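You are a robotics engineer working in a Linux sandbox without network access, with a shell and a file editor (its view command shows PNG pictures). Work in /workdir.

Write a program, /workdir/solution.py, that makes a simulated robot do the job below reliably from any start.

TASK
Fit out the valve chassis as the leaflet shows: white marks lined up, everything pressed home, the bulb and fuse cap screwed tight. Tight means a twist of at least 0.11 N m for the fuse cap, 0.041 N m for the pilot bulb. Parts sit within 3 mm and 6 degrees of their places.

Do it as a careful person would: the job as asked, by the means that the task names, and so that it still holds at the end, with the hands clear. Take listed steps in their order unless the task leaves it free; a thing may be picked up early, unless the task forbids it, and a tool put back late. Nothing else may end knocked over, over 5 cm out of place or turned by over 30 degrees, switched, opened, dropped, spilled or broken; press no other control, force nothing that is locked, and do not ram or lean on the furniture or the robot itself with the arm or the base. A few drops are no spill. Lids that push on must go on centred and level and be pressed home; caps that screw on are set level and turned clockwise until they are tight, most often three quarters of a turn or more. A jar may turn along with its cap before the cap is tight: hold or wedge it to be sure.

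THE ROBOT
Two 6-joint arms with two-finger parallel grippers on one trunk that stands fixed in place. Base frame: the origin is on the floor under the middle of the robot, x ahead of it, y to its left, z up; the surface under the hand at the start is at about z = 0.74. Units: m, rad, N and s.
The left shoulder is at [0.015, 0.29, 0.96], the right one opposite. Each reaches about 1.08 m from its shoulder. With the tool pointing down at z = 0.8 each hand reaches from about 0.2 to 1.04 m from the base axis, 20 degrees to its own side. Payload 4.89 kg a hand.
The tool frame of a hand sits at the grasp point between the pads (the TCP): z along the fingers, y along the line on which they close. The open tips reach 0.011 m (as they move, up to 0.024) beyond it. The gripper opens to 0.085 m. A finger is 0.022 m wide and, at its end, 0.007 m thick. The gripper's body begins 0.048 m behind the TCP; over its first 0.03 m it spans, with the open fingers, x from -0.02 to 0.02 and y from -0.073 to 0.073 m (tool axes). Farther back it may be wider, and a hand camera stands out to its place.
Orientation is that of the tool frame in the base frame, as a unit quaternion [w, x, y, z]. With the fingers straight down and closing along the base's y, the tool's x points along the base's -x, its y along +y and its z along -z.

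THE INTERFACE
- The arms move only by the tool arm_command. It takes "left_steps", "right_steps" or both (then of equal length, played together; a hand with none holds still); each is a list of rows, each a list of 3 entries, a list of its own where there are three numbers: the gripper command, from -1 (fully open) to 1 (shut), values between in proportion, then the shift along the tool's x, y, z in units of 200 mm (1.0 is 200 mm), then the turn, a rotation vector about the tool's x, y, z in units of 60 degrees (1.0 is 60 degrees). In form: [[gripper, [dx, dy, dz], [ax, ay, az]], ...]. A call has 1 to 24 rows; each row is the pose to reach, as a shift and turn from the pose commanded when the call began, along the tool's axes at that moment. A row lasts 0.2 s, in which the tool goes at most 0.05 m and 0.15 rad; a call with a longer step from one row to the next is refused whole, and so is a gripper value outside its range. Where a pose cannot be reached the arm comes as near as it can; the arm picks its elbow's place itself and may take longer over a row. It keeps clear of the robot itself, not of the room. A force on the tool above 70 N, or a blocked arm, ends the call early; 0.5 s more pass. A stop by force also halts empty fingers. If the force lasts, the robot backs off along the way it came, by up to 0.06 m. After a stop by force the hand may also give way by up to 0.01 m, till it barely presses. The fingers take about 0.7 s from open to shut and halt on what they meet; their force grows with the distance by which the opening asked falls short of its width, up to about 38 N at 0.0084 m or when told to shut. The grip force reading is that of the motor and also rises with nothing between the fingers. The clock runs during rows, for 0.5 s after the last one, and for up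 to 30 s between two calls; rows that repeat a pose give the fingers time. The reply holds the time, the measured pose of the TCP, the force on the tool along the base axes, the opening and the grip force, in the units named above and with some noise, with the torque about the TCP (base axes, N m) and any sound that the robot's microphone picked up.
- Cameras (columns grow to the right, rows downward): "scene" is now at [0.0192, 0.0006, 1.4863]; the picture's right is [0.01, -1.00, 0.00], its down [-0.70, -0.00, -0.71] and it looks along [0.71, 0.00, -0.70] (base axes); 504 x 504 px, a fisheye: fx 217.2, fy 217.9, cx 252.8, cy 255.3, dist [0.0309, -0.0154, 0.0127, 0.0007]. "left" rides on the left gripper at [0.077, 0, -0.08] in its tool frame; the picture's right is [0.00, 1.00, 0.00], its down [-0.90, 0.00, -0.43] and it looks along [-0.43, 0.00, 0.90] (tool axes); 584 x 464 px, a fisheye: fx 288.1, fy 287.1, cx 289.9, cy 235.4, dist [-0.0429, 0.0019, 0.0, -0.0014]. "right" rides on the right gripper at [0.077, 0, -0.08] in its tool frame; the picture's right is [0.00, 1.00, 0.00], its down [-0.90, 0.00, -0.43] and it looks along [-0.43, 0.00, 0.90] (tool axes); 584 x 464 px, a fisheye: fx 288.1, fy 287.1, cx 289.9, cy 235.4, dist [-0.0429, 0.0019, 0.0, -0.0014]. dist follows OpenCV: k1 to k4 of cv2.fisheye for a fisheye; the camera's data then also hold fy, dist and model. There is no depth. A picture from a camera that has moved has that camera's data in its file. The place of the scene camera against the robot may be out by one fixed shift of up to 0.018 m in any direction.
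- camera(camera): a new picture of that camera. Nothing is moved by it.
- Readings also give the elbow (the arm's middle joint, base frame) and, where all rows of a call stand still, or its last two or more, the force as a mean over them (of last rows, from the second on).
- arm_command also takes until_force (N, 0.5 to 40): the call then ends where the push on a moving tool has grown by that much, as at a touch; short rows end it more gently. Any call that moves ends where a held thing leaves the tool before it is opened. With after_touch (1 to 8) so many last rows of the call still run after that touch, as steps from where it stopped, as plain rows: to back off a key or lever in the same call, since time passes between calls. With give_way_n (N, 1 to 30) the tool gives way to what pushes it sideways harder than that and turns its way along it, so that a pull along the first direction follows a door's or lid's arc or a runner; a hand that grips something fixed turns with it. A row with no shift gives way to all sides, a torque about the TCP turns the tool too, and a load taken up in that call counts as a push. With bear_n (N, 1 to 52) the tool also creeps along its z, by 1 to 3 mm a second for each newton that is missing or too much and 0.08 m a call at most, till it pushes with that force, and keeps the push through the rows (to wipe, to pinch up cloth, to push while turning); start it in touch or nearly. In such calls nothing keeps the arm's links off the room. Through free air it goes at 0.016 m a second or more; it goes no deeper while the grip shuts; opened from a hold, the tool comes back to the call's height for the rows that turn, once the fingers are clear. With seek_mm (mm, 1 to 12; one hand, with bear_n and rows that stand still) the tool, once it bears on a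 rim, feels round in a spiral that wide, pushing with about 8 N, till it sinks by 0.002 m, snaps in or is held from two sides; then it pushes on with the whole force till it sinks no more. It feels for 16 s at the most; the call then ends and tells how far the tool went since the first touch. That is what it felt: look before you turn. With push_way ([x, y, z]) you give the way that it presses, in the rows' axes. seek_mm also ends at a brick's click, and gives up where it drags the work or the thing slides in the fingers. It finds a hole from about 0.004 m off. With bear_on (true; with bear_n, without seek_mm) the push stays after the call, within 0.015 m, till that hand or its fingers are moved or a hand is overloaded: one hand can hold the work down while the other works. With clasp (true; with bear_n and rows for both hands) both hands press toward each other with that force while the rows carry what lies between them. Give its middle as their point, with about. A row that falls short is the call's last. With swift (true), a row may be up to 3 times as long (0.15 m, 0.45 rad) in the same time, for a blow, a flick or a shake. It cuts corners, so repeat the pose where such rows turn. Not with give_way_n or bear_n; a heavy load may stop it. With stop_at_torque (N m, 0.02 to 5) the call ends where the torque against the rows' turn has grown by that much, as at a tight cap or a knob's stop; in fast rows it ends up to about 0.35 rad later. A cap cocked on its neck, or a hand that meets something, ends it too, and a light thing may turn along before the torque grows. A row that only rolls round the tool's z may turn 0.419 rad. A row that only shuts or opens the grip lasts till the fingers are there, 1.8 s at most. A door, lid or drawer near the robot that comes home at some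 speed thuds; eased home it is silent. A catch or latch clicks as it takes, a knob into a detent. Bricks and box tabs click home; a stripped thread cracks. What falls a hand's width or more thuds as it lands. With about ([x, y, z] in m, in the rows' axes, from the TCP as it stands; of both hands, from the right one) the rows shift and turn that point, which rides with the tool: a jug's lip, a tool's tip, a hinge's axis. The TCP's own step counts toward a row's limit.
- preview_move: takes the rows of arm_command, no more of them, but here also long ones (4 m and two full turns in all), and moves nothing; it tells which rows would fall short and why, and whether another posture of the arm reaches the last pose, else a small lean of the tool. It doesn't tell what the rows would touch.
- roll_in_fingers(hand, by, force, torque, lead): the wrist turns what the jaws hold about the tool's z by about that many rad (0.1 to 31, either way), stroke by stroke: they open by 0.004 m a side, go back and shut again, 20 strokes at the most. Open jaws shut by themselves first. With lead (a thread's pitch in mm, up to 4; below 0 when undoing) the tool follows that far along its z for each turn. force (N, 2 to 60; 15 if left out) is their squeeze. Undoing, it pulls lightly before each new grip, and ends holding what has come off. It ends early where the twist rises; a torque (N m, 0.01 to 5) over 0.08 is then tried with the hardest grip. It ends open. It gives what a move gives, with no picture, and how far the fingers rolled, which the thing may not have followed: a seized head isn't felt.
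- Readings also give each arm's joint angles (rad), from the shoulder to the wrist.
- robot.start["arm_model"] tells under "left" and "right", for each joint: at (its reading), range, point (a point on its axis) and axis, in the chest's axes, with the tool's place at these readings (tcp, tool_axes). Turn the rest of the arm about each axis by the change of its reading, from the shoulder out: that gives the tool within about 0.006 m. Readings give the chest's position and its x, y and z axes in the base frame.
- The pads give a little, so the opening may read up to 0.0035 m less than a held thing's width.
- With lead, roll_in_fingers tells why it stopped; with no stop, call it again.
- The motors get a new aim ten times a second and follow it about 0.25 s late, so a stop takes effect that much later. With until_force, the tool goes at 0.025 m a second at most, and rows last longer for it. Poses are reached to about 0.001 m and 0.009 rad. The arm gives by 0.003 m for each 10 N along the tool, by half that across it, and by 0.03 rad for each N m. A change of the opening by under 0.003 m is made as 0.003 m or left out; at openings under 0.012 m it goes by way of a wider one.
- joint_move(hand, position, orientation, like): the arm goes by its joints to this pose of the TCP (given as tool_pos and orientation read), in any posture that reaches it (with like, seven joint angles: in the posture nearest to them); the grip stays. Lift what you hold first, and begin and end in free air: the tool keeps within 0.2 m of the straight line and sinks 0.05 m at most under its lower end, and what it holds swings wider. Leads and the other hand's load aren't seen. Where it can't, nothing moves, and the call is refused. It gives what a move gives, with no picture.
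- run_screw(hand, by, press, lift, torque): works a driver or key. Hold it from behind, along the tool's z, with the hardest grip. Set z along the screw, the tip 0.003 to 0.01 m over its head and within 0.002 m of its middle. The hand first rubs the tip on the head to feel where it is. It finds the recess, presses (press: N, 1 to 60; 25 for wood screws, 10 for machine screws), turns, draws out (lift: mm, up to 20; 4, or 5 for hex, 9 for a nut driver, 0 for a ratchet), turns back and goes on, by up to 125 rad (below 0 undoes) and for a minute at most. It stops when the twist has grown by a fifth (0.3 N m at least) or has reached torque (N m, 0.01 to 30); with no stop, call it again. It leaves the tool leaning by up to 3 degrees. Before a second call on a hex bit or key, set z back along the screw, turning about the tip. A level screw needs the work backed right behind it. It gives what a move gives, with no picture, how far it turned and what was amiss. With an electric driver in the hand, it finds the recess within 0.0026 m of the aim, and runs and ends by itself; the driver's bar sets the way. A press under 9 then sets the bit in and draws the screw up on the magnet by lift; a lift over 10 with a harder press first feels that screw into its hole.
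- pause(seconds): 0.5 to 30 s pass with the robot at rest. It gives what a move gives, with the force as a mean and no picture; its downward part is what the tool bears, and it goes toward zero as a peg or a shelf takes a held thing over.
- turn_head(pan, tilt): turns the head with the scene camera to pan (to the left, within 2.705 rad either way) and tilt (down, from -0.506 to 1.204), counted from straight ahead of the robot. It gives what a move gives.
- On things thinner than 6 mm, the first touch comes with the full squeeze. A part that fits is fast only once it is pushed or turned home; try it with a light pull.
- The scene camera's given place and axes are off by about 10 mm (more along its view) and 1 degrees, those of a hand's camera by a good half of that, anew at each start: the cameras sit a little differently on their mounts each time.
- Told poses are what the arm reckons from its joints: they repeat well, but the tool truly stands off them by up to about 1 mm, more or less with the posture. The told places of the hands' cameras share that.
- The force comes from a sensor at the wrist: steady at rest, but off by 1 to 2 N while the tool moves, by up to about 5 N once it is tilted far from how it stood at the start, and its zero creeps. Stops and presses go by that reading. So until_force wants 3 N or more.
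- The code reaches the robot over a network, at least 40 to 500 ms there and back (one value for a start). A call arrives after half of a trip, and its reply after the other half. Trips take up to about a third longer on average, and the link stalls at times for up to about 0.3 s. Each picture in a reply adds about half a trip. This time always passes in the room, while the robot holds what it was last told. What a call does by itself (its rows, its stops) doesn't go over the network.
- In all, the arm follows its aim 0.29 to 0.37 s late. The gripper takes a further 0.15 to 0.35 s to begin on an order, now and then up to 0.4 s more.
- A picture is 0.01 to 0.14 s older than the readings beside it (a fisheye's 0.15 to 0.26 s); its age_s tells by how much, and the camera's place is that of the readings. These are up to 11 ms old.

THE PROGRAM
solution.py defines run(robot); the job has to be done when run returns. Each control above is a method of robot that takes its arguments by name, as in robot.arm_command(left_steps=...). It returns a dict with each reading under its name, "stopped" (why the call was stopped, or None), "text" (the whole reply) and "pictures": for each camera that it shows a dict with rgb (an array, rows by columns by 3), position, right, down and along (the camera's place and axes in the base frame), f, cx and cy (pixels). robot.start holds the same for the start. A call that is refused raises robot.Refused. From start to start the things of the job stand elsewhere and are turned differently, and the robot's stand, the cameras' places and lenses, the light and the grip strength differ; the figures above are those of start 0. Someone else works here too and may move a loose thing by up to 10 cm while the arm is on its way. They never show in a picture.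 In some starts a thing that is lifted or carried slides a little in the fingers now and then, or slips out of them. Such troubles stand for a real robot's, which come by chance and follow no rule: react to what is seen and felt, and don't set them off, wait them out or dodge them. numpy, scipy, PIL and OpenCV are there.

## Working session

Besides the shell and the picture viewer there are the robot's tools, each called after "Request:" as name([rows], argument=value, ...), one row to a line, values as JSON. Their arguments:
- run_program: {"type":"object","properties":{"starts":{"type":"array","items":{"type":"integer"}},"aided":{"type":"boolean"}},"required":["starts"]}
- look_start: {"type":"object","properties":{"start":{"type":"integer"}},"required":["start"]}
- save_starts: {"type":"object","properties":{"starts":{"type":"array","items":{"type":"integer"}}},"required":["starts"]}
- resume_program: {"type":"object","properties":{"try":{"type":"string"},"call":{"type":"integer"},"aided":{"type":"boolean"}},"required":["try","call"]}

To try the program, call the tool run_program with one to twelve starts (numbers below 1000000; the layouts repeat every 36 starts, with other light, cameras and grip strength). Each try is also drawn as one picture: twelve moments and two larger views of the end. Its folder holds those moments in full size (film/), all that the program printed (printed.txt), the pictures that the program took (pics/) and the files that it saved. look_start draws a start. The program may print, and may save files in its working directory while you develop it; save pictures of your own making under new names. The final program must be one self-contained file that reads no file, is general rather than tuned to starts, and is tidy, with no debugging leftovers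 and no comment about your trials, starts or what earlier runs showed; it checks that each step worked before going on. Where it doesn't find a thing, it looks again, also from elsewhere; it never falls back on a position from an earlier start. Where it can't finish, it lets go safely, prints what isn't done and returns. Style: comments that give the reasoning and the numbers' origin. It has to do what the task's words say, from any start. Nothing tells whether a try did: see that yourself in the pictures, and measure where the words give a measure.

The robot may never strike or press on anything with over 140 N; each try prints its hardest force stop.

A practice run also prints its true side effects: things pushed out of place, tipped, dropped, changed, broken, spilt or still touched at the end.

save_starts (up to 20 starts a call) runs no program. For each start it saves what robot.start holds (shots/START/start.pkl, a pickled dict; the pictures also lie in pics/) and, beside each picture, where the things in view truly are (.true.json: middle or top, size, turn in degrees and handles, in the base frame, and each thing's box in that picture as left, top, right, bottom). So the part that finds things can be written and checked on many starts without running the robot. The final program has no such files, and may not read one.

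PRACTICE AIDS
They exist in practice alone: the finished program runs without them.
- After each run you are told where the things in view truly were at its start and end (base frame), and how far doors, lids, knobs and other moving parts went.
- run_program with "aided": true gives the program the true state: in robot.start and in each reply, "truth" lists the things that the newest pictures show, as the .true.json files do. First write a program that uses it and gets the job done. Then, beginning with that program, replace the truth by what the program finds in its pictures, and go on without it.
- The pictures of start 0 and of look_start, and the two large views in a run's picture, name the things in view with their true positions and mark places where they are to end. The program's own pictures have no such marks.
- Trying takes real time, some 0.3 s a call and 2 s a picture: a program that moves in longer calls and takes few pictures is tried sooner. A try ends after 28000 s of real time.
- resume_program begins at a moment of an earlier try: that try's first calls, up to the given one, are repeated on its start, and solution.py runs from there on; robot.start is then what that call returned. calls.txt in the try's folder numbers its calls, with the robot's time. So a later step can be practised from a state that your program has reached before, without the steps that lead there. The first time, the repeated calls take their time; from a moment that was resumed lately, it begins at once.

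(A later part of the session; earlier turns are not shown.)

```bash
cd /workdir; cat src/90_fitting.py src/30_things.py
```

```text
# ---------------------------------------------------------------- putting parts in

# A seat takes a part from 0.7 mm off its middle, so spots 1.1 mm apart leave no gap between them.
SPOTS = 1.1 * MM * np.vstack([np.zeros(3), level(ROLLS[::4]), np.sqrt(3) * level(ROLLS[2::4])])
GIVE = 0.15 * MM  # by which the arm gives for each newton across the tool
HARDEST_FIT = 45  # N
TOUCH_GIVE = 0.4  # mm by which a touch of 4 N reads too low, as the arm gives
PITCH = 1.5  # mm, of both threads; they take two turns
TURNING_LIFT = 0.035  # the open jaws come down on a screwed part from this much higher


class Fitter(Handler):
    """Takes a part from a measured grasp to its home."""

    @staticmethod
    def foot(hand):
        """The height of the held part's foot over the bench in mm, going by the hand."""
        return ((hand.tool @ hand.grip)[2, 3] - BENCH_TOP) / MM

    def bring_over(self, hand, seat):
        """Hold the part 4 mm over its seat's rim. Gives the tool's pose with the part home."""
        name, kind = hand.part.name, KINDS[hand.part.name]
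        tool = seat @ inv(hand.grip)
        self.travel({hand: pose(Z * self.entry_of(name)) @ tool})
        hand.part.T, hand.way_out = hand.tool @ hand.grip, hand.aim
        # The arm's reckoning is off by up to 1 mm, by its posture. A view from this very posture shares that
        # error, but has one of its own that is as large: so the aim is halfway between the two.
        T, support = fitted_upright([self.look(hand)], self.chassis, self.things + [hand.part],
                                    (0.001, 0.001, 0.0005, 0.003), 2)
        if support < 0.35:
            self.check_chassis()
            raise Trouble("the chassis didn't look as expected")
        tool = between(self.chassis.T, T, [0.5])[0] @ inv(self.chassis.T) @ tool
        over = pose(Z * (kind.rim - kind.home + 4) * MM) @ tool
        if not self.glide(hand, over, step=0.01, hold=2, until_force=GUARD):
            raise Trouble(f"the {name} met something on its way down")
        self.glide(hand, over, hold=2)
        return tool

    def enter(self, hand, tool):
        """Feel for the way in: set the part down lightly on the aim, then on spots round it."""
        name, kind = hand.part.name, KINDS[hand.part.name]

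        def set_down(shift):
            self.glide(hand, pose(shift + Z * (kind.rim - kind.home + 3) * MM) @ tool, hold=1)
            # The pins' springs take 10 N to let a plug sink past where a wrong key would stop it.
            self.glide(hand, pose(shift - Z * 4 * MM) @ tool, step=MM, until_force=10 if kind.pins else 4)
            # On a chamfer a firmer push, giving way sideways, brings the part to the middle.
            height = self.foot(hand)
            if not kind.torque and kind.inside < height < kind.rim + (0.5 if kind.funnel else -2):
                self.push(hand, (height - kind.inside + 2) * MM, 18 if kind.pins else 12)
            return self.foot(hand)

        # A thread takes a part in by only 4.5 mm, which a slide in the jaws could mimic. So its rim is felt first.
        height = set_down(2.5 * MM * tool[:3, 1]) if kind.torque else kind.rim
        for shift in SPOTS:
            # The valves have facets. One that was taken by two edges may roll onto a flat: by up to 15 degrees and 1 mm.
            if kind.pins and abs(hand.opening - hand.measured) > 0.15 * MM:
                raise Trouble(f"the {name} has moved in the jaws")
            if not -2 - kind.funnel < height - kind.rim < 2:
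                raise Trouble(f"the {name} stopped {height - kind.rim:+.1f} mm from its seat's rim")
            height = set_down(shift)
            if height < kind.inside or self.snapped:
                return
        raise Trouble(f"the {name} didn't find its way in")

    def push(self, hand, way, force):
        """Push down by steps until something snaps, or the force or the way is used up; then ease off."""
        before, floor = hand.force, hand.tool[2, 3] - way
        for _ in range(40):
            felt = hand.force - before
            if self.snapped or felt[2] > force or hand.tool[2, 3] < floor:
                break
            # The bent arm also pushes sideways as it is loaded; giving way to that keeps the part upright.
            self.glide(hand, pose(felt * [1, 1, 0] * GIVE * 2 / 3 - Z * 1.5 * MM) @ hand.aim, hold=1)
        self.glide(hand, hand.tool, hold=1)

    def leave_seat(self, hand, part):
        """Take the open jaws off the part, upward or backward, whichever way is the clearer."""
        tips = hand.tool[2, 3] + hand.tool[2, 2] * tip_reach(hand.opening)
        rise = part.T[2, 3] + length_of(part.name) - tips + 0.02
        ways = [pose(Z * rise) @ hand.aim, backed(hand.aim, rise / -hand.aim[2, 2])]
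        hand.way_out = max(ways, key=lambda T: hand.at(between(hand.aim, T, np.linspace(0.2, 1, 5)), fine=True)
                           .gaps(self.things).min())
        self.withdraw(hand)

    def first_stroke(self, hand, seat):
        """The seat at a roll from which the held part can be turned clockwise, and by how much: up to a quarter turn."""
        costs = self.fitting_costs(hand, hand.part.name, seat, spin(Z, ROLLS) @ inv(hand.grip))
        for steps in range(6, 0, -1):
            totals = np.sum([np.roll(costs, k) for k in range(steps + 1)], 0)
            if np.isfinite(totals.min()):
                return seat @ spin(Z, ROLLS[totals.argmin()]), ROLLS[steps]
        raise Trouble(f"the {hand.name} hand has no room to turn the {hand.part.name}")

    def put_in(self, hand, seat):
        """Put the held part into its seat, as far as the grasp takes it, and leave it there."""
        part, kind = hand.part, KINDS[hand.part.name]
        seat, stroke = self.first_stroke(hand, seat) if kind.torque else (seat, 0)
        self.snapped = False
        self.enter(hand, self.bring_over(hand, seat))
        if kind.torque:
            # A first turn about the part's own axis lets the thread take it while it is still held level.
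            angles = np.arange(0.1, stroke, 0.1)
            screw = pose(-np.outer(0.5 + PITCH * angles / (2 * np.pi), Z) * MM) @ spin(Z, -angles)
            self.play({hand: hand.aim @ hand.grip @ screw @ inv(hand.grip)}, hold=2, stop_at_torque=0.15)
        else:
            # The pads slip at some 25 to 35 N. The way is limited, for a part that slid far into the jaws would jam there.
            self.push(hand, (self.foot(hand) - kind.home + 1.5) * MM, 32 if kind.snaps else 4)
        self.let_go(hand)
        part.T = seat
        self.things.append(part)
        self.fitted.append(part)
        self.wanted[part.name] -= 1
        self.leave_seat(hand, part)

    def around(self, seat):
        """All things but those in this seat."""
        return [t for t in self.things if t not in self.fitted or norm(t.T[:2, 3] - seat[:2, 3]) > 0.01]

    def turning_room(self, hand, part):
        """How far a deep grasp of a screwed part can roll among its neighbours, from which pose, and at what lean.

        At the end of its reach the tool leans a little, which the pads' give takes up."""
        table = grasps_of(part.name)
        pivot = part.T @ pose(Z * (length_of(part.name) - KINDS[part.name].depths[0] * MM / 2))
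        hinge = pivot[:3, :3].T @ unit(np.cross(pivot[:3, 3] - shoulder(hand.name), Z))
        angles = np.arange(-2.5, 2.51, 0.1)
        for lean in np.arange(0, 10, 1.5) * DEG:
            tools = pivot @ spin(hinge, lean) @ inv(pivot) @ part.T @ spin(Z, ROLLS) @ table.tools[0]
            if room_in_joints(inverse(hand.name, pose(Z * TURNING_LIFT) @ tools)).max() > 0.02:
                q = inverse(hand.name, tools[0])
                tools = forward(hand.name, np.append(q[:5], 0))[0] @ spin(Z, angles)
                gaps = Arm(hand.name, tools, table.width[0] + 2 * SEAT_PLAY + MM).gaps(self.around(part.T)).min(0)
                runs = ndimage.label(gaps > 2 * MM)[0]
                longest = np.flatnonzero((runs > 0) & (runs == np.bincount(runs, runs > 0).argmax()))[1:-1]
                if len(longest) > 4:
                    return min(np.ptp(angles[longest]), 2.6), tools[longest[0]], lean
        return None

    def straddle(self, part):
        """Bring open jaws down round a screwed part. Gives the hand, its stroke, and the pose where that begins."""
        rooms = {hand: self.turning_room(hand, part) for hand in self.hands}
        # Other things being equal, the hand that has just set it on: its reckoning of that place is proven.
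        hand = min(filter(rooms.get, rooms), default=None,
                   key=lambda hand: rooms[hand][2] / DEG + norm(hand.tool[:3, 3] - part.middle))
        if hand is None:
            raise Trouble(f"no hand has room to turn the {part.name}")
        stroke, start, _ = rooms[hand]
        hand.asked = grasps_of(part.name).width[0] + 2 * SEAT_PLAY + MM
        self.travel({hand: pose(Z * TURNING_LIFT) @ start})
        hand.way_out = hand.aim
        if not self.glide(hand, start, step=0.005, hold=2, until_force=GUARD):
            raise Trouble(f"the fingers met something on their way down to the {part.name}")
        return hand, stroke, start

    def screw_tight(self, part):
        """Stroke by stroke, each from the same pose, until nearly twice the tight twist has stopped two in a row."""
        hand, stroke, start = self.straddle(part)
        stops = 0
        for _ in range(int(6 * np.pi / stroke) + 4):
            self.glide(hand, start, hold=2)
            self.note(self.robot.roll_in_fingers(hand=hand.name, by=float(stroke), force=25, lead=PITCH,
                                                 torque=1.9 * KINDS[part.name].torque))
            hand.aim, hand.asked = hand.tool, hand.opening
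            stops = stops + 1 if "torque asked for" in (self.reply["stopped"] or "") else 0
            if stops == 2:
                return self.leave_seat(hand, part)
            self.roll_to(hand, start)
        raise Trouble(f"the {part.name} doesn't get tight")

    def unscrew(self, part):
        """Turn a part that has gone on cocked back by more than its whole thread."""
        hand, stroke, start = self.straddle(part)
        opening = hand.asked
        for _ in range(int(4.5 * np.pi / stroke) + 1):
            self.roll_to(hand, start @ spin(Z, stroke))
            self.set_jaws(hand, 0)
            self.roll_to(hand, start)
            self.set_jaws(hand, opening)
        self.leave_seat(hand, part)

    def is_home(self, excess):
        """A touch is good to 1.5 mm. A part that is gone leaves 4 mm less; one that is loose stands 3 mm too high.

        A snap says more than the touch does."""
        return -3 < excess < (4 if self.snapped else 2)

    def press_top(self, part):
        """Touch a seated part's top with the shut finger tips, and press it hard if it hasn't snapped home.

        Gives how far over its home it then stands, in mm."""
        top = place(part.T, Z[None] * length_of(part.name))[0]
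        lean, heading = grid(np.array([0, 10, -10, 20, -20, 30, -30, 40, -40]) * DEG, ROLLS)
        # Leaning tips touch with their lower edge.
        edges = np.outer(np.sign(lean) * PAD_HALF_WIDTH, X) + Z * tip_reach(0.0)
        tools = pose(top, axes(-Z, level(heading))) @ spin(Y, -lean) @ pose(-edges)
        above = pose(Z * 0.022) @ tools
        others = self.around(part.T)
        costs = np.array([hand.strain(above) + (lean / (15 * DEG)) ** 2 + crowding(
            Arm(hand.name, pose(-Z * 3 * MM) @ tools, 0.0).gaps(others, 0.006), MM) for hand in self.hands])
        if not np.isfinite(costs.min()):
            raise Trouble(f"no hand can get at the top of the {part.name}")
        side, best = np.unravel_index(costs.argmin(), costs.shape)
        hand = self.hands[side]
        self.set_jaws(hand, 0)
        self.travel({hand: above[best]})
        hand.way_out = hand.aim

        def excess():
            return (place(hand.tool, edges[best][None])[0, 2] - top[2]) / MM + TOUCH_GIVE

        touched = not self.glide(hand, pose(-Z * 6 * MM) @ tools[best], step=1.5 * MM, until_force=4)
        if touched and KINDS[part.name].snaps and not (self.snapped and self.is_home(excess())):
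            self.snapped = False
            self.push(hand, (excess() + 3) * MM, HARDEST_FIT + 5)
        found = excess() if touched else -np.inf
        self.withdraw(hand)
        return found


# ---------------------------------------------------------------- the things of the job
# Sizes in mm, measured in close pictures. A part's frame has its origin at the end that goes
# in first, z along the part and -y toward its white mark.

BENCH_TOP = 0.74
DECK, SOCKET_TOP = 40, 54.5


def plug(colour, radius, top):
    return [rod("pins", (2, 14), 9.3, rims=(False, False)), rod(colour, (0, 14), 3.9, rims=(True, False)),
            rod(colour, (14, top), radius)]


def rounded(colour, half, radius, zs):
    """A square prism with rounded upright edges."""
    flat = half - radius
    return [box(colour, (-x, x), (-y, y), zs)._replace(rims=(False, False)) for x, y in ((half, flat), (flat, half))] + [
        rod(colour, zs, radius, at, rims=(False, False)) for at in itertools.product((-flat, flat), repeat=2)]


SHAPES = {
    "rectifier": Shape(*plug("red", 16, 30), *lathe("glass", (30, 14), (47, 16.8), (64, 19.5), (72, 18), (84, 13)),
                       *lathe("mirror", (84, 13), (96, 12), (103, 5))),
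    "capacitor": Shape(*plug("black", 15.5, 26), rod("blue", (26, 83), 16), rod("mirror", (83, 84), 14)),
    "output valve": Shape(*plug("black", 16, 30), rod("glass", (30, 86), 14.5),
                          *lathe("mirror", (86, 14.5), (92.5, 10.5), (95, 3))),
    "small valve": Shape(*plug("yellow", 14.5, 30), rod("glass", (30, 67), 13),
                         *lathe("mirror", (67, 13), (73.5, 9.5), (76, 3))),
    "coil": Shape(*plug("black", 14, 20), *rounded("copper", 16, 4, (20, 76)),
                  *[box("label", (-x, x), (-y, y), (40, 58)) for x, y in ((12, 16.1), (16.1, 12))]),
    "can": Shape(rod("dark", (0, 0.3), 18), rod("silver", (0.3, 80.7), 19), rod("mirror", (80.7, 81), 18),
                 rod("dark", (81, 81.1), 5.5, rims=(False, True))),
    "bulb": Shape(rod("brass", (0, 9), 4), *lathe("opal", (9, 6), (23.5, 6), (27, 4.3))),
    "fuse": Shape(rod("silver", (0, 6.5), 3.1), rod("steel", (6.5, 25.5), 3.1), rod("silver", (25.5, 32), 3.1)),
    "hood": Shape(rod("maroon", (0, 0.3), 8.5), rod("lacquer", (0.3, 3), 10.5), rod("lacquer", (3, 34), 10)),
    "fuse cap": Shape(rod("black", (0, 21), 10)),
    "small knob": Shape(rod("dark", (0, 0.2), 3.2), rod("brown", (0.2, 17.8), 12.5), rod("brass", (17.8, 18), 7.3)),
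    "tuning knob": Shape(rod("dark", (0, 0.2), 3.2), rod("ivory", (0.2, 17.8), 16.7), rod("brass", (17.8, 18), 9.8)),
}

# Places on the chassis: x to the right and y to the back of one who reads its labels.
PLAIN_SOCKETS = [(-62, 66), (0, 66), (62, 66), (124, 66), (-62, 0), (62, 0)]
SKIRTED_SOCKETS = [(-124, 0), (0, 0), (124, 0)]
FUSE_HOLDER, LAMP_HOLDER, SHAFTS = (-128, -66), (-68, -66), [(0, -66), (62, -66), (124, -66)]


def chassis_solids():
    yield box("side", (-166, 166), (-98, 98), (0, DECK - 0.5))
    yield box("deck", (-166, 166), (-98, 98), (DECK - 0.5, DECK))
    for x, y in PLAIN_SOCKETS + SKIRTED_SOCKETS:
        if (x, y) in SKIRTED_SOCKETS:
            yield rod("deck", (DECK, SOCKET_TOP - 2), 17, (x, y))
        yield rod("socket", (SOCKET_TOP - 2 if (x, y) in SKIRTED_SOCKETS else DECK, SOCKET_TOP), 17, (x, y))
        yield rod("black", (SOCKET_TOP, SOCKET_TOP + 0.1), 4.3, (x, y), rims=(False, True))
        yield box("paper", (x - 1.75, x + 1.75), (y - 16.9, y - 9.9), (SOCKET_TOP, SOCKET_TOP + 0.3))
    yield box("black", (-156, -92), (50, 75), (DECK, 94.5))
    yield box("yellow", (-143, -104), (37, 88), (48, 86))
    yield rod("black", (DECK, 61), 7, FUSE_HOLDER)
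    yield rod("black", (DECK, 43), 11, LAMP_HOLDER)
    yield rod("steel", (43, 55.5), 8.2, LAMP_HOLDER)
    for at in SHAFTS:
        yield rod("brass", (DECK, 42), 7, at)
        yield rod("steel", (42, 55.5), 2.7, at)


SHAPES["chassis"] = Shape(*chassis_solids())
SHAPES["rack"] = Shape(box("wood", (-93, 93), (-93, 93), (0, 20)),
                       *[rod("hole", (20, 20.1), 10.5, at, rims=(False, True))
                         for at in itertools.product((-62, 0, 62), repeat=2)])
SHAPES["board"] = Shape(box("wood", (-93, 93), (-93, 93), (0, 16)))
FUSE_WELL = np.array([-66, 61.5, 4]) * MM  # the floor of the board's well for the fuse
# An A3 sheet that leans back by 19 degrees on a like sheet; x points away from the reader. It is
# found by its face. After that its pixels are ignored, and it is given a wide berth.
SHAPES["leaflet"] = Shape(box("paper", (0, 1), (-210, 210), (0, 297), spin(Y, 19 * DEG)))
LEAFLET_STAND = Shape(*[box("room", (-8, 8), (-220, 220), (0, 307), pose(X * x * MM, turn(Y * lean * DEG)))
                        for x, lean in ((0, 19), (194, -19))], box("room", (10, 190), (-220, 220), (0, 20)))


def length_of(name):
    return max(s.T[2, 3] + s.half[2] for s in SHAPES[name].solids)


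class Kind(NamedTuple):
    """How a part is held and where it ends, in mm; heights are those of its foot over the bench."""
    depths: tuple  # how far down from its top the finger tips go, to put it in
    hold: float  # the length over which the pads should hold it
    rim: float  # height at which it meets its seat if it is off the middle
    inside: float  # below this height it has found its way in
    home: float
    funnel: float = 0  # depth of the chamfer that leads it in
    over: float = 0  # height of the part that it goes over
    pins: float = 0  # length of its pins; parts with pins are keyed and marked
    hole: tuple = ()  # where only a hole tells its ends apart: a radius within it, and two round it
    snaps: bool = True
    torque: float = 0  # N m at which a screwed part is tight
    lean: float = 22  # degrees; a grasp that leans so far from its axis is as bad as one more hand-over


# A plug's spigot goes 3.5 mm into the socket before its key decides; it is in once it is 5 mm down.
PLUG = dict(rim=SOCKET_TOP, inside=SOCKET_TOP - 5, home=41, pins=14)
KNOB = Kind((11, 8, 6.5), 9, rim=55.5, inside=50, home=44, funnel=3.5, hole=(1.5, 4.5, 6))
KINDS = {
    "rectifier": Kind((48, 44), 12, **PLUG),
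    "capacitor": Kind((24, 17), 18, **PLUG),
    "output valve": Kind((30, 23), 18, **PLUG),
    "small valve": Kind((27, 21), 16, **PLUG),
    "coil": Kind((22, 15), 18, **PLUG),
    "can": Kind((22, 15), 18, rim=SOCKET_TOP, inside=48, home=DECK, over=117, hole=(4, 10, 15)),
    "bulb": Kind((14, 11, 8), 8, rim=55.5, inside=53.3, home=47.3, snaps=False, torque=0.041, lean=45),
    "fuse": Kind((9, 7), 8, rim=61, inside=46, home=DECK, funnel=3, snaps=False),
    "hood": Kind((18, 12, 9), 12, rim=55.5, inside=51, home=45, over=74.5, hole=(4, 8, 10)),
    "fuse cap": Kind((12, 9, 7), 9, rim=61, inside=58.8, home=53.5, over=72, hole=(4, 7.5, 9), snaps=False,
                     torque=0.11, lean=7.5),
    "small knob": KNOB,
    "tuning knob": KNOB,
}

# The leaflet's steps, in its order.
JOB = [("rectifier", (-62, 66)), ("capacitor", (0, 66)), ("output valve", (62, 66)), ("output valve", (124, 66)),
       *[("small valve", at) for at in SKIRTED_SOCKETS], ("coil", (-62, 0)), ("coil", (62, 0)),
       *[("can", at) for at in SKIRTED_SOCKETS], ("bulb", LAMP_HOLDER), ("fuse", FUSE_HOLDER),
       ("hood", LAMP_HOLDER), ("fuse cap", FUSE_HOLDER),
       ("small knob", SHAFTS[0]), ("small knob", SHAFTS[1]), ("tuning knob", SHAFTS[2])]
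```

Request:
run_program(starts=[4,12], aided=true)

```text
start 4: the program ran to its end; ended at 634 s after 232 calls; force stops 0; side effects: none; picture: runs/032_start4/film.png
truly, at the start (base frame, m): valve chassis middle [0.683, -0.07, 0.787], turned -90.0 degrees; long fuse middle [0.59, -0.307, 0.76], turned -88.0 degrees; rectifier valve middle [0.835, 0.097, 0.758], turned 56.0 degrees; smoothing capacitor middle [0.56, 0.304, 0.756], turned 11.0 degrees; output valve middle [0.852, 0.287, 0.755], turned -128.0 degrees; output valve middle [0.525, 0.232, 0.755], turned 52.0 degrees; small valve middle [0.644, 0.407, 0.754], turned 48.0 degrees; small valve middle [0.841, -0.069, 0.754], turned 122.0 degrees; small valve middle [0.535, 0.054, 0.754], turned 11.0 degrees; coil module middle [0.74, 0.37, 0.76], turned 82.0 degrees; coil module middle [0.552, 0.41, 0.756], turned 95.0 degrees; screening can middle [0.604, -0.365, 0.775], turned 166.0 degrees; screening can middle [0.824, -0.281, 0.759], turned 135.0 degrees; screening can middle [0.802, -0.417, 0.759], turned 103.0 degrees; pilot bulb middle [0.721, -0.57, 0.746], turned 100.0 degrees; fuse cap middle [0.536, -0.082, 0.75], turned 161.0 degrees
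truly, at the end (base frame, m): valve chassis middle [0.683, -0.07, 0.787], turned -90.0 degrees; long fuse middle [0.617, 0.057, 0.796], turned 180.0 degrees; rectifier valve middle [0.835, 0.097, 0.758], turned 56.0 degrees; smoothing capacitor middle [0.56, 0.304, 0.756], turned 11.0 degrees; output valve middle [0.852, 0.287, 0.755], turned -128.0 degrees; output valve middle [0.525, 0.232, 0.755], turned 52.0 degrees; small valve middle [0.644, 0.407, 0.754], turned 48.0 degrees; small valve middle [0.841, -0.069, 0.754], turned 122.0 degrees; small valve middle [0.535, 0.054, 0.754], turned 11.0 degrees; coil module middle [0.74, 0.37, 0.76], turned 82.0 degrees; coil module middle [0.552, 0.41, 0.756], turned 95.0 degrees; screening can middle [0.601, -0.379, 0.775], turned -102.0 degrees; screening can middle [0.824, -0.281, 0.759], turned 135.0 degrees; screening can middle [0.802, -0.417, 0.759], turned 103.0 degrees; fuse cap middle [0.616, 0.058, 0.804], turned -136.0 degrees; bulb hood middle [0.527, -0.449, 0.75], turned -132.0 degrees
fuse cap: the jaws shut to 0 mm on the fuse cap of 20 mm
fuse cap: the fuse cap stands 4 mm too high

start 12: the program ran to its end; ended at 596 s after 297 calls; force stops 0; side effects: none; picture: runs/032_start12/film.png
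truly, at the start (base frame, m): valve chassis middle [0.683, -0.02, 0.787], turned -90.0 degrees; long fuse middle [0.608, -0.273, 0.76], turned -90.0 degrees; rectifier valve middle [0.807, 0.274, 0.76], turned 50.0 degrees; smoothing capacitor middle [0.546, 0.211, 0.76], turned -174.0 degrees; output valve middle [0.547, 0.406, 0.755], turned -90.0 degrees; output valve middle [0.857, 0.416, 0.755], turned 5.0 degrees; small valve middle [0.929, 0.299, 0.754], turned 73.0 degrees; small valve middle [0.505, 0.303, 0.754], turned -173.0 degrees; small valve middle [0.774, 0.496, 0.754], turned 83.0 degrees; coil module middle [0.515, 0.041, 0.756], turned -124.0 degrees; coil module middle [0.847, 0.169, 0.756], turned -116.0 degrees; screening can middle [0.813, -0.388, 0.759], turned 107.0 degrees; screening can middle [0.515, -0.286, 0.759], turned -93.0 degrees; screening can middle [0.537, -0.201, 0.759], turned 174.0 degrees; pilot bulb middle [0.851, -0.223, 0.746], turned 6.0 degrees; fuse cap middle [0.511, -0.382, 0.75], turned 80.0 degrees
truly, at the end (base frame, m): valve chassis middle [0.683, -0.02, 0.787], turned -90.0 degrees; long fuse middle [0.608, -0.272, 0.76], turned -90.0 degrees; rectifier valve middle [0.749, 0.042, 0.833], turned -90.0 degrees; smoothing capacitor middle [0.749, -0.02, 0.823], turned -90.0 degrees; output valve middle [0.749, -0.082, 0.829], turned -90.0 degrees; output valve middle [0.599, -0.462, 0.755], turned -141.0 degrees; small valve middle [0.929, 0.299, 0.754], turned 73.0 degrees; small valve middle [0.505, 0.303, 0.754], turned -173.0 degrees; small valve middle [0.774, 0.496, 0.754], turned 83.0 degrees; coil module middle [0.515, 0.041, 0.756], turned -124.0 degrees; coil module middle [0.847, 0.169, 0.756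], turned -116.0 degrees; screening can middle [0.813, -0.388, 0.759], turned 107.0 degrees; screening can middle [0.515, -0.286, 0.759], turned -93.0 degrees; screening can middle [0.537, -0.201, 0.759], turned 174.0 degrees; pilot bulb middle [0.851, -0.223, 0.746], turned 6.0 degrees; fuse cap middle [0.511, -0.382, 0.75], turned 80.0 degrees
capacitor: the chassis didn't look as expected
chassis <[0.0, 0.0, -0.0] z[0.0, 0.0, 1.0]> [ 0.     0.    -0.001]
output valve: the output valve has moved in the jaws
output valve: the output valve stands 6 mm too high
output valve: the output valve isn't where it was seen
output valve: from close by, the output valve lies otherwise than it seemed to
```

```bash
cd /workdir; cat dev/vlog.py | head -30; grep -n -v "camera" runs/032_start4/log.txt | grep -E "#|!!" | cut -c1-220 | head -90
```

```text
"""vlog.py RUNS: one line per part: hands, supports, feet of pecks, snap, excess"""
import sys,re
for run in sys.argv[1:]:
    o=[]
    for l in open('runs/%s/log.txt'%run):
        w=l.split()
        if l.startswith('## FIT'): o.append('\n%s N%s '%(' '.join(w[2:-6])[:9],w[-1]))
        elif l.startswith('# foot'): o.append(w[2]+' ')
        elif l.startswith('# grip_in'): o.append('g%s '%re.search(r'([\d.]+)\) cpu',l)[1][1:4])
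        elif l.startswith('# mark_in') and 'None' in l: o.append('nomark ')
        elif l.startswith('# fitted_upright') and o: o.append('c%s '%re.search(r'([\d.]+)\) cpu',l)[1][1:4])
        elif l.startswith('# hand_over') and 'TROUBLE' not in l: o.append('>'+w[4][0].upper()+' ')
        elif l.startswith('# pick_up') and 'TROUBLE' not in l: o.append(w[-3][0].upper()+' ')
        elif l.startswith('# press_top') and 'TROUBLE' not in l: o.append('x%.1f '%float(w[-3]))
        elif l.startswith('# hole'): o.append('h%.1f '%float(w[-3]))
        elif 'fingers rolled' in l: o.append('rT'['torque asked' in l])
        elif 'heard' in l: o.append('['+re.search(r"heard: ([^']*)",l)[1][:14]+'] ')
        elif l.startswith("!! ") and ": " in l: o.append("!"+l.split(": ",1)[1][:26].strip()+'! ')
    print(run,''.join(o))
1:## FIT fuse (-128, -66) t 0 N 0
2:# plan_pick fuse[590.8, -306.5, 760.0] -> (0.592 left <[0.0, 0.0, 49.4] z[0.0, 0.0, -1.0]> 0.024) cpu 0.4
3:# plan_pick fuse[590.8, -306.5, 760.0] -> (0.592 left <[0.0, 0.0, 49.4] z[0.0, 0.0, -1.0]> 0.024) cpu 0.3
7:# refresh  -> None cpu 0.3
8:# plan_pick fuse[589.9, -307.4, 760.0] -> (0.525 left <[0.0, 0.0, 49.4] z[0.0, 0.0, -1.0]> 0.024) cpu 0.3
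11:# refresh  -> None cpu 0.1
12:# located fuse[590.1, -306.6, 760.0] -> <[590.6, -306.8, 743.9] z[0.0, 0.0, 1.0]> cpu 0.2
18:# pick_up fuse[590.6, -306.8, 759.9] -> left cpu 1.2
27:# grip_in fuse -> (<[-0.2, 0.4, 49.7] z[-0.003, -0.001, -1.0]> 0.699) cpu 0.7
28:# make_ready left -> (left 5.5) cpu 5.2
31:# fitted_upright chassis[683.4, -69.4, 787.2] -> (<[683.0, -69.2, 739.9] z[0.0, 0.0, 1.0]> 0.726) cpu 0.1
34:# bring_over left -> <[617.1, 58.1, 829.6] z[0.003, 0.002, -1.0]> cpu 0.5
38:# foot 40.2
39:# foot 40.2
40:# enter left -> None cpu 0.0
41:# foot 40.2
45:# push left -> None cpu 0.0
48:# put_in left -> None cpu 0.5
53:# press_top fuse[617.3, 58.5, 796.0] -> -0.577 cpu 0.3
54:## FIT fuse cap (-128, -66) t 75.5 N 34
55:# plan_pick fuse cap[536.3, -81.4, 750.5] -> (0.0295 left <[0.0, 0.0, 33.3] z[0.0, 0.0, -1.0]> 0.038) cpu 0.4
56:# plan_pick fuse cap[536.3, -81.4, 750.5] -> (0.0341 left <[0.0, 0.0, 33.3] z[0.0, 0.0, -1.0]> 0.038) cpu 0.3
59:# refresh  -> None cpu 0.1
60:# plan_pick fuse cap[537.1, -81.0, 750.5] -> (0.0401 left <[0.0, 0.0, 33.3] z[0.0, 0.0, -1.0]> 0.038) cpu 0.3
63:# refresh  -> None cpu 0.1
64:# located fuse cap[537.0, -81.6, 750.5] -> <[536.3, -81.3, 740.0] z[0.0, -0.0, 1.0]> cpu 0.2
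71:# pick_up TROUBLE the jaws shut to 0 mm on the fuse cap of 20 mm
72:!! fuse cap: the jaws shut to 0 mm on the fuse cap of 20 mm
78:# found fuse cap[552.4, -14.3, 750.5]
79:# refresh  -> None cpu 1.3
80:# look_over  -> None cpu 1.4
81:# plan_pick fuse cap[552.4, -14.3, 750.5] -> (0.106 right <[0.0, 0.0, 33.3] z[0.0, 0.0, -1.0]> 0.038) cpu 0.6
82:# plan_pick fuse cap[552.4, -14.3, 750.5] -> (0.106 right <[0.0, 0.0, 33.3] z[0.0, 0.0, -1.0]> 0.038) cpu 0.6
85:# refresh  -> None cpu 0.1
86:# plan_pick fuse cap[553.6, -14.3, 750.5] -> (0.105 right <[0.0, 0.0, 33.3] z[0.0, 0.0, -1.0]> 0.038) cpu 0.7
89:# refresh  -> None cpu 0.1
90:# located fuse cap[552.8, -14.0, 750.5] -> <[552.7, -14.4, 740.0] z[-0.0, 0.0, 1.0]> cpu 0.2
98:# pick_up fuse cap[552.7, -14.4, 750.5] -> right cpu 1.9
107:# grip_in fuse cap -> (<[-0.7, 0.2, 34.2] z[0.0, -0.003, -1.0]> 0.546) cpu 0.6
110:# hole_contrast fuse cap -> 0.916 cpu 0.0
111:# make_ready right -> (right 4.45) cpu 7.3
115:# fitted_upright chassis[683.4, -69.4, 787.2] -> (<[682.2, -69.4, 739.5] z[0.0, 0.0, 1.0]> 0.692) cpu 0.1
118:# bring_over right -> <[616.5, 58.1, 827.4] z[0.002, -0.002, -1.0]> cpu 0.5
121:# foot 60.5
122:# foot 60.5
125:# foot 60.2
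126:# foot 60.2
129:# foot 59.9
130:# foot 59.9
133:# foot 60.5
134:# foot 60.5
137:# foot 59.8
138:# foot 59.8
141:# foot 60.6
142:# foot 60.6
145:# foot 56.1
146:# foot 56.1
147:# enter right -> None cpu 0.0
151:# put_in right -> None cpu 0.6
154:# straddle fuse cap[617.3, 58.5, 804.0] -> (right 1.7 <[617.3, 58.5, 826.8] z[-0.0, 0.0, -1.0]>) cpu 0.1
179:# screw_tight fuse cap[617.3, 58.5, 804.0] -> None cpu 0.2
184:# press_top fuse cap[617.3, 58.5, 804.0] -> 0.656 cpu 0.3
187:# straddle fuse cap[617.3, 58.5, 804.0] -> (right 1.7 <[617.3, 58.5, 826.8] z[-0.0, 0.0, -1.0]>) cpu 0.1
225:# unscrew fuse cap[617.3, 58.5, 804.0] -> None cpu 0.2
226:!! fuse cap: the fuse cap stands 4 mm too high
227:# plan_pick fuse cap[617.3, 58.5, 807.7] -> (0.122 right <[0.0, 0.0, 33.3] z[0.0, 0.0, -1.0]> 0.038) cpu 0.7
228:# plan_pick fuse cap[617.3, 58.5, 807.7] -> (0.122 right <[0.0, 0.0, 33.3] z[0.0, 0.0, -1.0]> 0.038) cpu 0.7
231:# refresh  -> None cpu 0.1
232:# plan_pick fuse cap[617.5, 57.7, 807.7] -> (0.14 right <[0.0, 0.0, 33.3] z[0.0, 0.0, -1.0]> 0.038) cpu 0.7
235:# refresh  -> None cpu 0.1
236:# located fuse cap[618.1, 57.7, 807.7] -> <[617.9, 57.7, 797.1] z[0.0, -0.0, 1.0]> cpu 0.2
244:# pick_up fuse cap[617.9, 57.7, 807.6] -> right cpu 2.0
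253:# grip_in fuse cap -> (<[0.0, 0.1, 34.5] z[0.003, -0.002, -1.0]> 0.54) cpu 0.7
254:# make_ready right -> (right 5.76) cpu 7.2
257:# fitted_upright chassis[683.4, -69.4, 787.2] -> (<[682.3, -69.9, 739.8] z[0.0, 0.0, 1.0]> 0.705) cpu 0.1
260:# bring_over right -> <[617.0, 58.4, 827.9] z[-0.001, -0.003, -1.0]> cpu 0.3
263:# foot 60.4
264:# foot 60.4
267:# foot 60.3
268:# foot 60.3
271:# foot 60.1
272:# foot 60.1
275:# foot 60.3
276:# foot 60.3
279:# foot 60.2
280:# foot 60.2
283:# foot 60.3
284:# foot 60.3
287:# foot 55.9
288:# foot 55.9
```

```bash
cd /workdir; python3 dev/vlog.py 032_start12; cat src/00_head.py src/10_geometry.py src/20_robot_model.py; python3 dev/build.py; cat dev/build.py
```

```text
032_start12 
rectifier N0 L g.53 >R g.59 c.87 47.0 47.0 47.0 [snap] x0.3 
capacitor N58 L g.65 >R g.73 c.14 c.14 c.84 !the chassis didn't look as! g.76 c.88 46.6 46.6 46.6 [snap] x0.3 
output va N133 L g.50 >R g.70 c.86 !the output valve has moved! g.74 c.88 46.5 46.5 46.5 [snap] x-0.1 !the output valve stands 6! !the output valve isn't whe! !from close by, the output! [pop] R g.78 c.88 46.7 46.7 46.7 [snap] x0.0 L g.57 >R g.75 
"""Fit out the valve chassis as its leaflet shows.

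The two hand cameras are calibrated on the chassis, and every part on the bench is found by
fitting its shape to the pictures. Then, in the leaflet's order, each part is picked up, measured
in the hand by the other hand's camera (its white mark too), handed over until it is held by its
top, and felt into its seat. It is pressed until it snaps or screwed until the twist stops the
wrist, and a touch on its top checks that it is home. After a trouble the program looks again and
goes on from what it finds.
"""

import itertools
from collections import Counter
from functools import cached_property, lru_cache
from typing import NamedTuple

import cv2
import numpy as np
from scipy import ndimage
from scipy.spatial.transform import Rotation
from scipy.stats import qmc

MM = 0.001
DEG = np.pi / 180
X, Y, Z = np.eye(3)
CORNERS = np.array(list(itertools.product((-1, 1), repeat=3)))
ROLLS = np.arange(0, 360, 15) * DEG
RANDOM = np.random.default_rng(0)


# ---------------------------------------------------------------- geometry
# Poses are 4 x 4 matrices. These helpers also take whole stacks of them.

def norm(v):
    return np.linalg.norm(v, axis=-1)


def unit(v):
    v = np.asarray(v, float)
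    return v / np.maximum(norm(v), 1e-12)[..., None]


def turn(vector):
    """Rotation matrix of a rotation vector."""
    vector = np.array(vector, float)
    return Rotation.from_rotvec(vector.reshape(-1, 3)).as_matrix().reshape(vector.shape[:-1] + (3, 3))


def turn_of(T):
    """Rotation vector of a pose or a rotation matrix."""
    R = T[..., :3, :3]
    return Rotation.from_matrix(R.reshape(-1, 3, 3)).as_rotvec().reshape(R.shape[:-1])


def pose(p=(0, 0, 0), R=np.eye(3)):
    p = np.asarray(p, float)
    T = np.zeros(np.broadcast_shapes(p.shape[:-1], R.shape[:-2]) + (4, 4))
    T[..., :3, :3], T[..., :3, 3], T[..., 3, 3] = R, p, 1
    return T


def spin(axis, angle):
    return pose(R=turn(np.multiply.outer(angle, axis)))


def nudge(x):
    """Pose from six numbers: a shift and a rotation vector."""
    return pose(x[..., :3], turn(x[..., 3:6]))


def inv(T):
    return np.linalg.inv(T)


def place(T, points):
    """Points (n, 3) carried by the pose or poses T."""
    return points @ np.swapaxes(T[..., :3, :3], -1, -2) + T[..., None, :3, 3]


def axes(z, x):
    """Rotation with this z axis and its x axis as near to x as can be."""
    z = unit(z)
    x = unit(x - z * np.sum(z * x, -1, keepdims=True))
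    z = np.broadcast_to(z, x.shape)
    return np.stack([x, np.cross(z, x), z], -1)


def level(heading):
    return np.stack([np.cos(heading), np.sin(heading), np.zeros_like(heading)], -1)


def grid(*values):
    """All combinations of the values, one flat array for each."""
    return [g.ravel() for g in np.meshgrid(*values, indexing="ij")]


def angle_between(a, b):
    return np.arccos(np.clip(np.sum(unit(a) * unit(b), -1), -1, 1))


def between(a, b, shares):
    """Poses on the straight way from a to b."""
    step = inv(a) @ b
    return a @ pose(np.outer(shares, step[:3, 3]), turn(np.outer(shares, turn_of(step))))


def backed(tools, distance):
    return tools @ pose(-Z * distance)


# ---------------------------------------------------------------- shapes
# One description of each thing serves to find it, to measure it and to keep clear of it.

class Solid(NamedTuple):
    """A box, or (with radii at its lower and upper end) a cone frustum about its z."""
    colour: str
    T: np.ndarray
    half: np.ndarray
    radii: tuple = None
    rims: tuple = (True, True)  # whether the edges round each end show; a box may lack its upright ones

    def radius(self, z):
        return np.mean(self.radii) + (self.radii[1] - self.radii[0]) * z / (2 * self.half[2])

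    def gap(self, points):
        """Signed distance of the points from the surface."""
        p = (points - self.T[:3, 3]) @ self.T[:3, :3]
        if self.radii:
            h = self.half[2]
            d = np.stack([np.hypot(p[..., 0], p[..., 1]) - self.radius(np.clip(p[..., 2], -h, h)),
                          np.abs(p[..., 2]) - h], -1)
        else:
            d = np.abs(p) - self.half
        return norm(np.maximum(d, 0)) + np.minimum(d.max(-1), 0)

    def hit(self, eye, rays, grow):
        """Distance along each ray to the solid, grown by that much; infinite where it misses."""
        o, d = (eye - self.T[:3, 3]) @ self.T[:3, :3], rays @ self.T[:3, :3]
        d = np.where(np.abs(d) < 1e-9, 1e-9, d)
        half = np.maximum(self.half + grow, 0)
        ends = np.stack([(-half - o) / d, (half - o) / d])
        near, far = ends.min(0).max(1), ends.max(0).min(1)
        if self.radii:
            a, b = np.sum(d[:, :2] ** 2, 1), d[:, :2] @ o[:2]
            root = b * b - a * (o[:2] @ o[:2] - max(min(self.radii) + grow, 0) ** 2)
            chord = np.sqrt(np.maximum(root, 0))
            near, far = np.maximum(near, (-b - chord) / a), np.minimum(far, (-b + chord) / a)
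        return np.where((near < far) & (near > 0), near, np.inf)

    def faces(self):
        """Areas of the side and the two ends, or of the box's six faces."""
        x, y, z = self.half
        if self.radii:
            r0, r1 = self.radii
            return np.pi * np.array([(r0 + r1) * np.hypot(2 * z, r1 - r0), r0 * r0, r1 * r1])
        return 4 * np.repeat([y * z, x * z, x * y], 2)

    def on_face(self, face, u, v):
        """Points and normals on a face, for u and v between 0 and 1."""
        if not self.radii:
            normal = np.eye(3)[face // 2] * (1 if face % 2 else -1) + np.zeros((len(u), 1))
            p = np.insert(np.stack([2 * u - 1, 2 * v - 1], 1), face // 2, 0, 1)
            p = (p + normal) * self.half
        elif face == 0:
            z, out = (2 * v - 1) * self.half[2], level(2 * np.pi * u)
            p = out * self.radius(z)[:, None] + np.outer(z, Z)
            normal = unit(out * 2 * self.half[2] + Z * (self.radii[0] - self.radii[1]))
        else:
            normal = Z * (1 if face == 2 else -1) + np.zeros((len(u), 1))
            p = level(2 * np.pi * u) * np.sqrt(v)[:, None] * self.radii[face - 1] + normal * self.half[2]
        return place(self.T, p), normal @ self.T[:3, :3].T

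    def outline(self, eye, step):
        """Points and tangents along the edges and, seen from eye, along the limbs."""
        def spaced(length, least):
            n = max(least, int(length / step))
            return (np.arange(n) + 0.5) / n

        lines, found = [], []
        if self.radii:
            o, h = (eye - self.T[:3, 3]) @ self.T[:3, :3], self.half[2]
            for r, z, shows in zip(self.radii, (-h, h), self.rims):
                if shows:
                    out = level(2 * np.pi * spaced(2 * np.pi * r, 12))
                    found.append((out * r + Z * z, np.cross(Z, out)))
            cosine = self.radius(o[2]) / np.hypot(o[0], o[1])
            if abs(cosine) < 1 and h > 0.5 * MM:
                for side in (-1, 1):
                    out = level(np.arctan2(o[1], o[0]) + side * np.arccos(cosine))
                    lines.append((out * self.radii[0] - Z * h, out * self.radii[1] + Z * h))
        else:
            lines = [(a * self.half, b * self.half) for a, b in itertools.combinations(CORNERS, 2)
                     if np.sum(a != b) == 1 and norm((a - b) * self.half) > 2.5 * MM
                     and (all(self.rims) or a[2] == b[2])]
        for a, b in lines:
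            along = spaced(norm(b - a), 2)[:, None]
            found.append((a + along * (b - a), unit(b - a) + 0 * along))
        if not found:
            return np.zeros((0, 3)), np.zeros((0, 3))
        points, tangents = map(np.vstack, zip(*found))
        return place(self.T, points), tangents @ self.T[:3, :3].T


def box(colour, xs, ys, zs, T=np.eye(4)):
    """A box between these limits, in mm."""
    limits = np.array([xs, ys, zs]) * MM
    return Solid(colour, T @ pose(limits.mean(1)), np.ptp(limits, axis=1) / 2)


def rod(colour, zs, radius, at=(0, 0), top_radius=None, rims=(True, True)):
    """An upright cylinder or frustum, in mm."""
    radii = (radius * MM, (top_radius or radius) * MM)
    half = np.array([max(radii), max(radii), (zs[1] - zs[0]) * MM / 2])
    return Solid(colour, pose(np.array([*at, np.mean(zs)]) * MM), half, radii, rims)


def lathe(colour, *profile):
    """Frustums through the (z, radius) points of a smooth profile, in mm."""
    last = len(profile) - 2
    return [rod(colour, (a[0], b[0]), a[1], top_radius=b[1], rims=(i == 0, i == last))
            for i, (a, b) in enumerate(zip(profile, profile[1:]))]


def bar(a, b, half_x, half_y):
    """A box from point a to point b, in mm, with its x near the frame's."""
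    a, b = np.array(a, float), np.array(b, float)
    return box("robot", (-half_x, half_x), (-half_y, half_y), (0, norm(b - a)), pose(a * MM, axes(b - a, X)))


class Shape:
    def __init__(self, *solids):
        self.solids = solids
        self.centres = np.array([s.T[:3, 3] for s in solids])
        self.sizes = np.array([norm(s.half) for s in solids])
        corners = np.array([place(s.T, s.half * CORNERS) for s in solids])
        self.lows, self.highs = corners.min(1), corners.max(1)

    def gap(self, points, within):
        """Distance of each point from the shape, or `within` if that is less."""
        gaps = np.full(points.shape[:-1], float(within))
        near = np.all((points > self.lows.min(0) - within) & (points < self.highs.max(0) + within), -1)
        if near.any():
            p = points[near]
            close = np.all((self.highs > p.min(0) - within) & (self.lows < p.max(0) + within), 1)
            gaps[near] = np.min([gaps[near]] + [s.gap(p) for s in itertools.compress(self.solids, close)], 0)
        return gaps

    @cached_property
    def hull(self):
        """Points on the edges and faces: enough of them to test for contact."""
        edges = np.vstack([s.outline(Y, 6 * MM)[0] for s in self.solids])
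        return np.vstack([edges[self.gap(edges, MM) > -0.2 * MM], self.skin[0][:int(self.skin[3] / (15 * MM) ** 2)]])

    def hits(self, eye, rays, grow=0.0):
        """For each solid: the rays that pass near it and their distances to it."""
        for solid, centre, size in zip(self.solids, self.centres, self.sizes + abs(grow)):
            d = centre - eye
            cone = np.sqrt(d @ d - size * size) if d @ d > size * size else -np.inf
            near = np.flatnonzero(rays @ d.astype(rays.dtype) > cone)
            if len(near):
                yield solid, near, solid.hit(eye, rays[near], grow)

    @cached_property
    def skin(self):
        """Evenly spread points of the outer surface: places, normals, colours, and their whole area.

        They come from a Halton sequence, so that the first few hundred are evenly spread too."""
        faces = [(s, f) for s in self.solids for f in range(len(s.faces()))]
        bounds = np.cumsum(np.concatenate([[0]] + [s.faces() for s in self.solids]))
        u, v = qmc.Halton(2, scramble=False).random(3000).T
        v = v * bounds[-1]
        points, normals, colours = np.zeros((len(u), 3)), np.zeros((len(u), 3)), np.zeros(len(u), int)
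        for (solid, face), low, high in zip(faces, bounds, bounds[1:]):
            on = (v >= low) & (v < high)
            points[on], normals[on] = solid.on_face(face, u[on], (v[on] - low) / (high - low))
            colours[on] = COLOUR[solid.colour]
        outer = self.gap(points + normals * 0.05 * MM, MM) > 0
        return (points[outer].astype(np.float32), normals[outer].astype(np.float32), colours[outer],
                bounds[-1] * outer.mean())


class Thing:
    """A shape at a pose in the room."""

    def __init__(self, name, shape, T):
        self.name, self.shape, self.T = name, shape, T
        self.marked = False  # whether its white mark or its hole has been seen, so that it's known which way it points

    @property
    def middle(self):
        return place(self.T, (self.shape.lows.min(0) + self.shape.highs.max(0))[None] / 2)[0]

    def gap(self, points, within):
        return self.shape.gap((points - self.T[:3, 3]) @ self.T[:3, :3], within)

    def hits(self, eye, rays, grow=0.0):
        R = self.T[:3, :3]
        return self.shape.hits((eye - self.T[:3, 3]) @ R, rays @ R.astype(rays.dtype), grow)


# ---------------------------------------------------------------- the robot's body
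# Link lengths and joint ranges are those of robot.start["arm_model"]; the ranges are narrowed
# so that the elbow and the wrist stay clear of their stretched (singular) postures, and the
# camera of its own forearm.

SIDE = {"left": 1, "right": -1}
OTHER = {"left": "right", "right": "left"}
UPPER_ARM, FOREARM, WRIST_OFFSET, WRIST, HAND = 0.425, 0.392, 0.134, 0.100, 0.242
JOINT_LOW = np.array([-1.5, -1.0, 0.30, 0.3, 0.25, -2.93])
JOINT_HIGH = np.array([1.3, 1.75, 2.65, 4.5, 2.38, 2.93])
FULL_OPENING = 0.085


def shoulder(hand):
    return np.array([0.06, 0.42 * SIDE[hand], 0.96])


def forward(hand, q):
    """Tool pose at the joint angles q, and the ends of the arm's links as (a, b, radius)."""
    s = SIDE[hand]
    swing, lift, elbow, pitch, yaw, roll = np.moveaxis(q, -1, 0)[..., None]
    out = level(-s * swing[..., 0])
    inward = -s * np.cross(Z, out)
    slope = lift + elbow - pitch
    ahead, down = out * np.cos(slope) - Z * np.sin(slope), -Z * np.cos(slope) - out * np.sin(slope)
    knee = shoulder(hand) + UPPER_ARM * (np.sin(lift) * out + np.cos(lift) * Z)
    cuff = knee + FOREARM * (np.sin(lift + elbow) * out + np.cos(lift + elbow) * Z)
    bend = cuff + WRIST_OFFSET * inward
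    wrist = bend + WRIST * ahead
    z = down * np.sin(yaw) + inward * np.cos(yaw)
    x = -ahead * np.cos(roll) + s * np.cross(z, ahead) * np.sin(roll)
    # The robot's own guard keeps the other wrist well off the upper arm and the elbow, so these get 25 mm more.
    links = [(shoulder(hand) + 0.138 * inward, knee + 0.138 * inward, 0.085),
             (knee - 0.02 * inward, knee + 0.16 * inward, 0.09), (knee, cuff, 0.048),
             (cuff - 0.02 * inward, bend, 0.048), (bend - 0.02 * ahead, wrist, 0.048),
             (wrist - 0.02 * z, wrist + 0.085 * z, 0.046)]
    return pose(wrist + HAND * z, axes(z, x)), links


def inverse(hand, T):
    """Joint angles, elbow up, for the tool poses T; NaN where the arm can't take them."""
    s, z = SIDE[hand], T[..., :3, 2]
    wrist = T[..., :3, 3] - HAND * z - shoulder(hand)
    with np.errstate(invalid="ignore", divide="ignore"):
        heading = np.arctan2(wrist[..., 1], wrist[..., 0]) + s * np.arcsin(WRIST_OFFSET / norm(wrist[..., :2]))
        out = level(heading)
        yaw = np.arccos(np.clip(np.sum(z * -s * np.cross(Z, out), -1), -1, 1))
        slope = np.arctan2(-np.sum(z * out, -1), -z[..., 2])
        ahead = out * np.cos(slope)[..., None] - Z * np.sin(slope)[..., None]
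        r, h = np.sum((wrist - WRIST * ahead) * out, -1), (wrist - WRIST * ahead)[..., 2]
        elbow = np.arccos((r * r + h * h - UPPER_ARM ** 2 - FOREARM ** 2) / (2 * UPPER_ARM * FOREARM))
        lift = np.arctan2(r, h) - np.arctan2(FOREARM * np.sin(elbow), UPPER_ARM + FOREARM * np.cos(elbow))
        x = T[..., :3, 0]
        roll = s * np.arctan2(np.sum(np.cross(ahead, x) * z, -1), -np.sum(ahead * x, -1))
        return np.stack([-s * heading, lift, elbow, lift + elbow - slope, yaw, roll], -1)


def room_in_joints(q):
    """How far the joint nearest to a limit is from it; negative beyond it or out of reach."""
    return np.nan_to_num(np.minimum(q - JOINT_LOW, JOINT_HIGH - q).min(-1), nan=-1.0)


def tip_reach(opening):
    """How far the finger tips stand beyond the TCP: they swing on 57.5 mm links (11 to 24 mm)."""
    return np.sqrt(0.0575 ** 2 - (0.037 - (FULL_OPENING - opening) / 2) ** 2) - 0.033


@lru_cache(maxsize=None)
def hand_shape(opening_mm):
    """The gripper in its tool frame, from the task's figures and from side views of it."""
    y, tip = opening_mm / 2, tip_reach(opening_mm * MM) / MM
    swing = np.arcsin((y - 5.5) / 57.5)
    crank = np.array([30.6 + 31.5 * np.cos(0.57 - swing), -83.5 + 31.5 * np.sin(0.57 - swing)])
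    solids = [box("robot", (-19, 19), (-38, 38), (-100, -75)), box("robot", (-19, 19), (-18, 18), (-75, -56)),
              rod("robot", (-160, -96), 39), box("robot", (-52, -26), (-16, 16), (-116, -80)),
              bar((35, 0, -117), (72, 0, -100), 6, 8), bar((89, 0, -107), (77, 0, -80), 15, 15)]
    for s in (-1, 1):
        solids += [box("robot", (-11, 11), sorted((s * y, s * (y + 7))), (tip - 38, tip)),
                   box("robot", (-7.5, 7.5), sorted((s * (y + 7), s * (y + 13))), (tip - 46, tip - 6.5)),
                   bar((0, s * (y + 2), tip - 42), (0, s * (y + 31), tip - 53), 13.5, 6),
                   bar((0, s * 13, -78), (0, s * (y + 7), tip - 42), 19.5, 6),
                   bar((0, s * (y + 25), tip - 49), (0, s * crank[0], crank[1] - 4), 13.5, 6.5),
                   bar((0, s * 30, -84), (0, s * crank[0], crank[1]), 13.5, 7)]
    return Shape(*solids)


def gripper(opening):
    return hand_shape(int(round(np.clip(opening, 0, FULL_OPENING) / MM)))
2629 lines; long: [(406, 121), (762, 123), (1025, 123), (1182, 121), (2044, 125), (2144, 121), (2171, 147), (2191, 122), (2292, 123), (2363, 121), (2394, 121), (2414, 123)]
import glob
s=''.join(open(f).read() for f in sorted(glob.glob('/workdir/src/[0-9]*.py')))
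open('/workdir/solution.py','w').write(s); compile(s,'solution.py','exec')
L=s.split('\n'); print(len(L),'lines; long:',[(i+1,len(l)) for i,l in enumerate(L) if len(l)>120])
```

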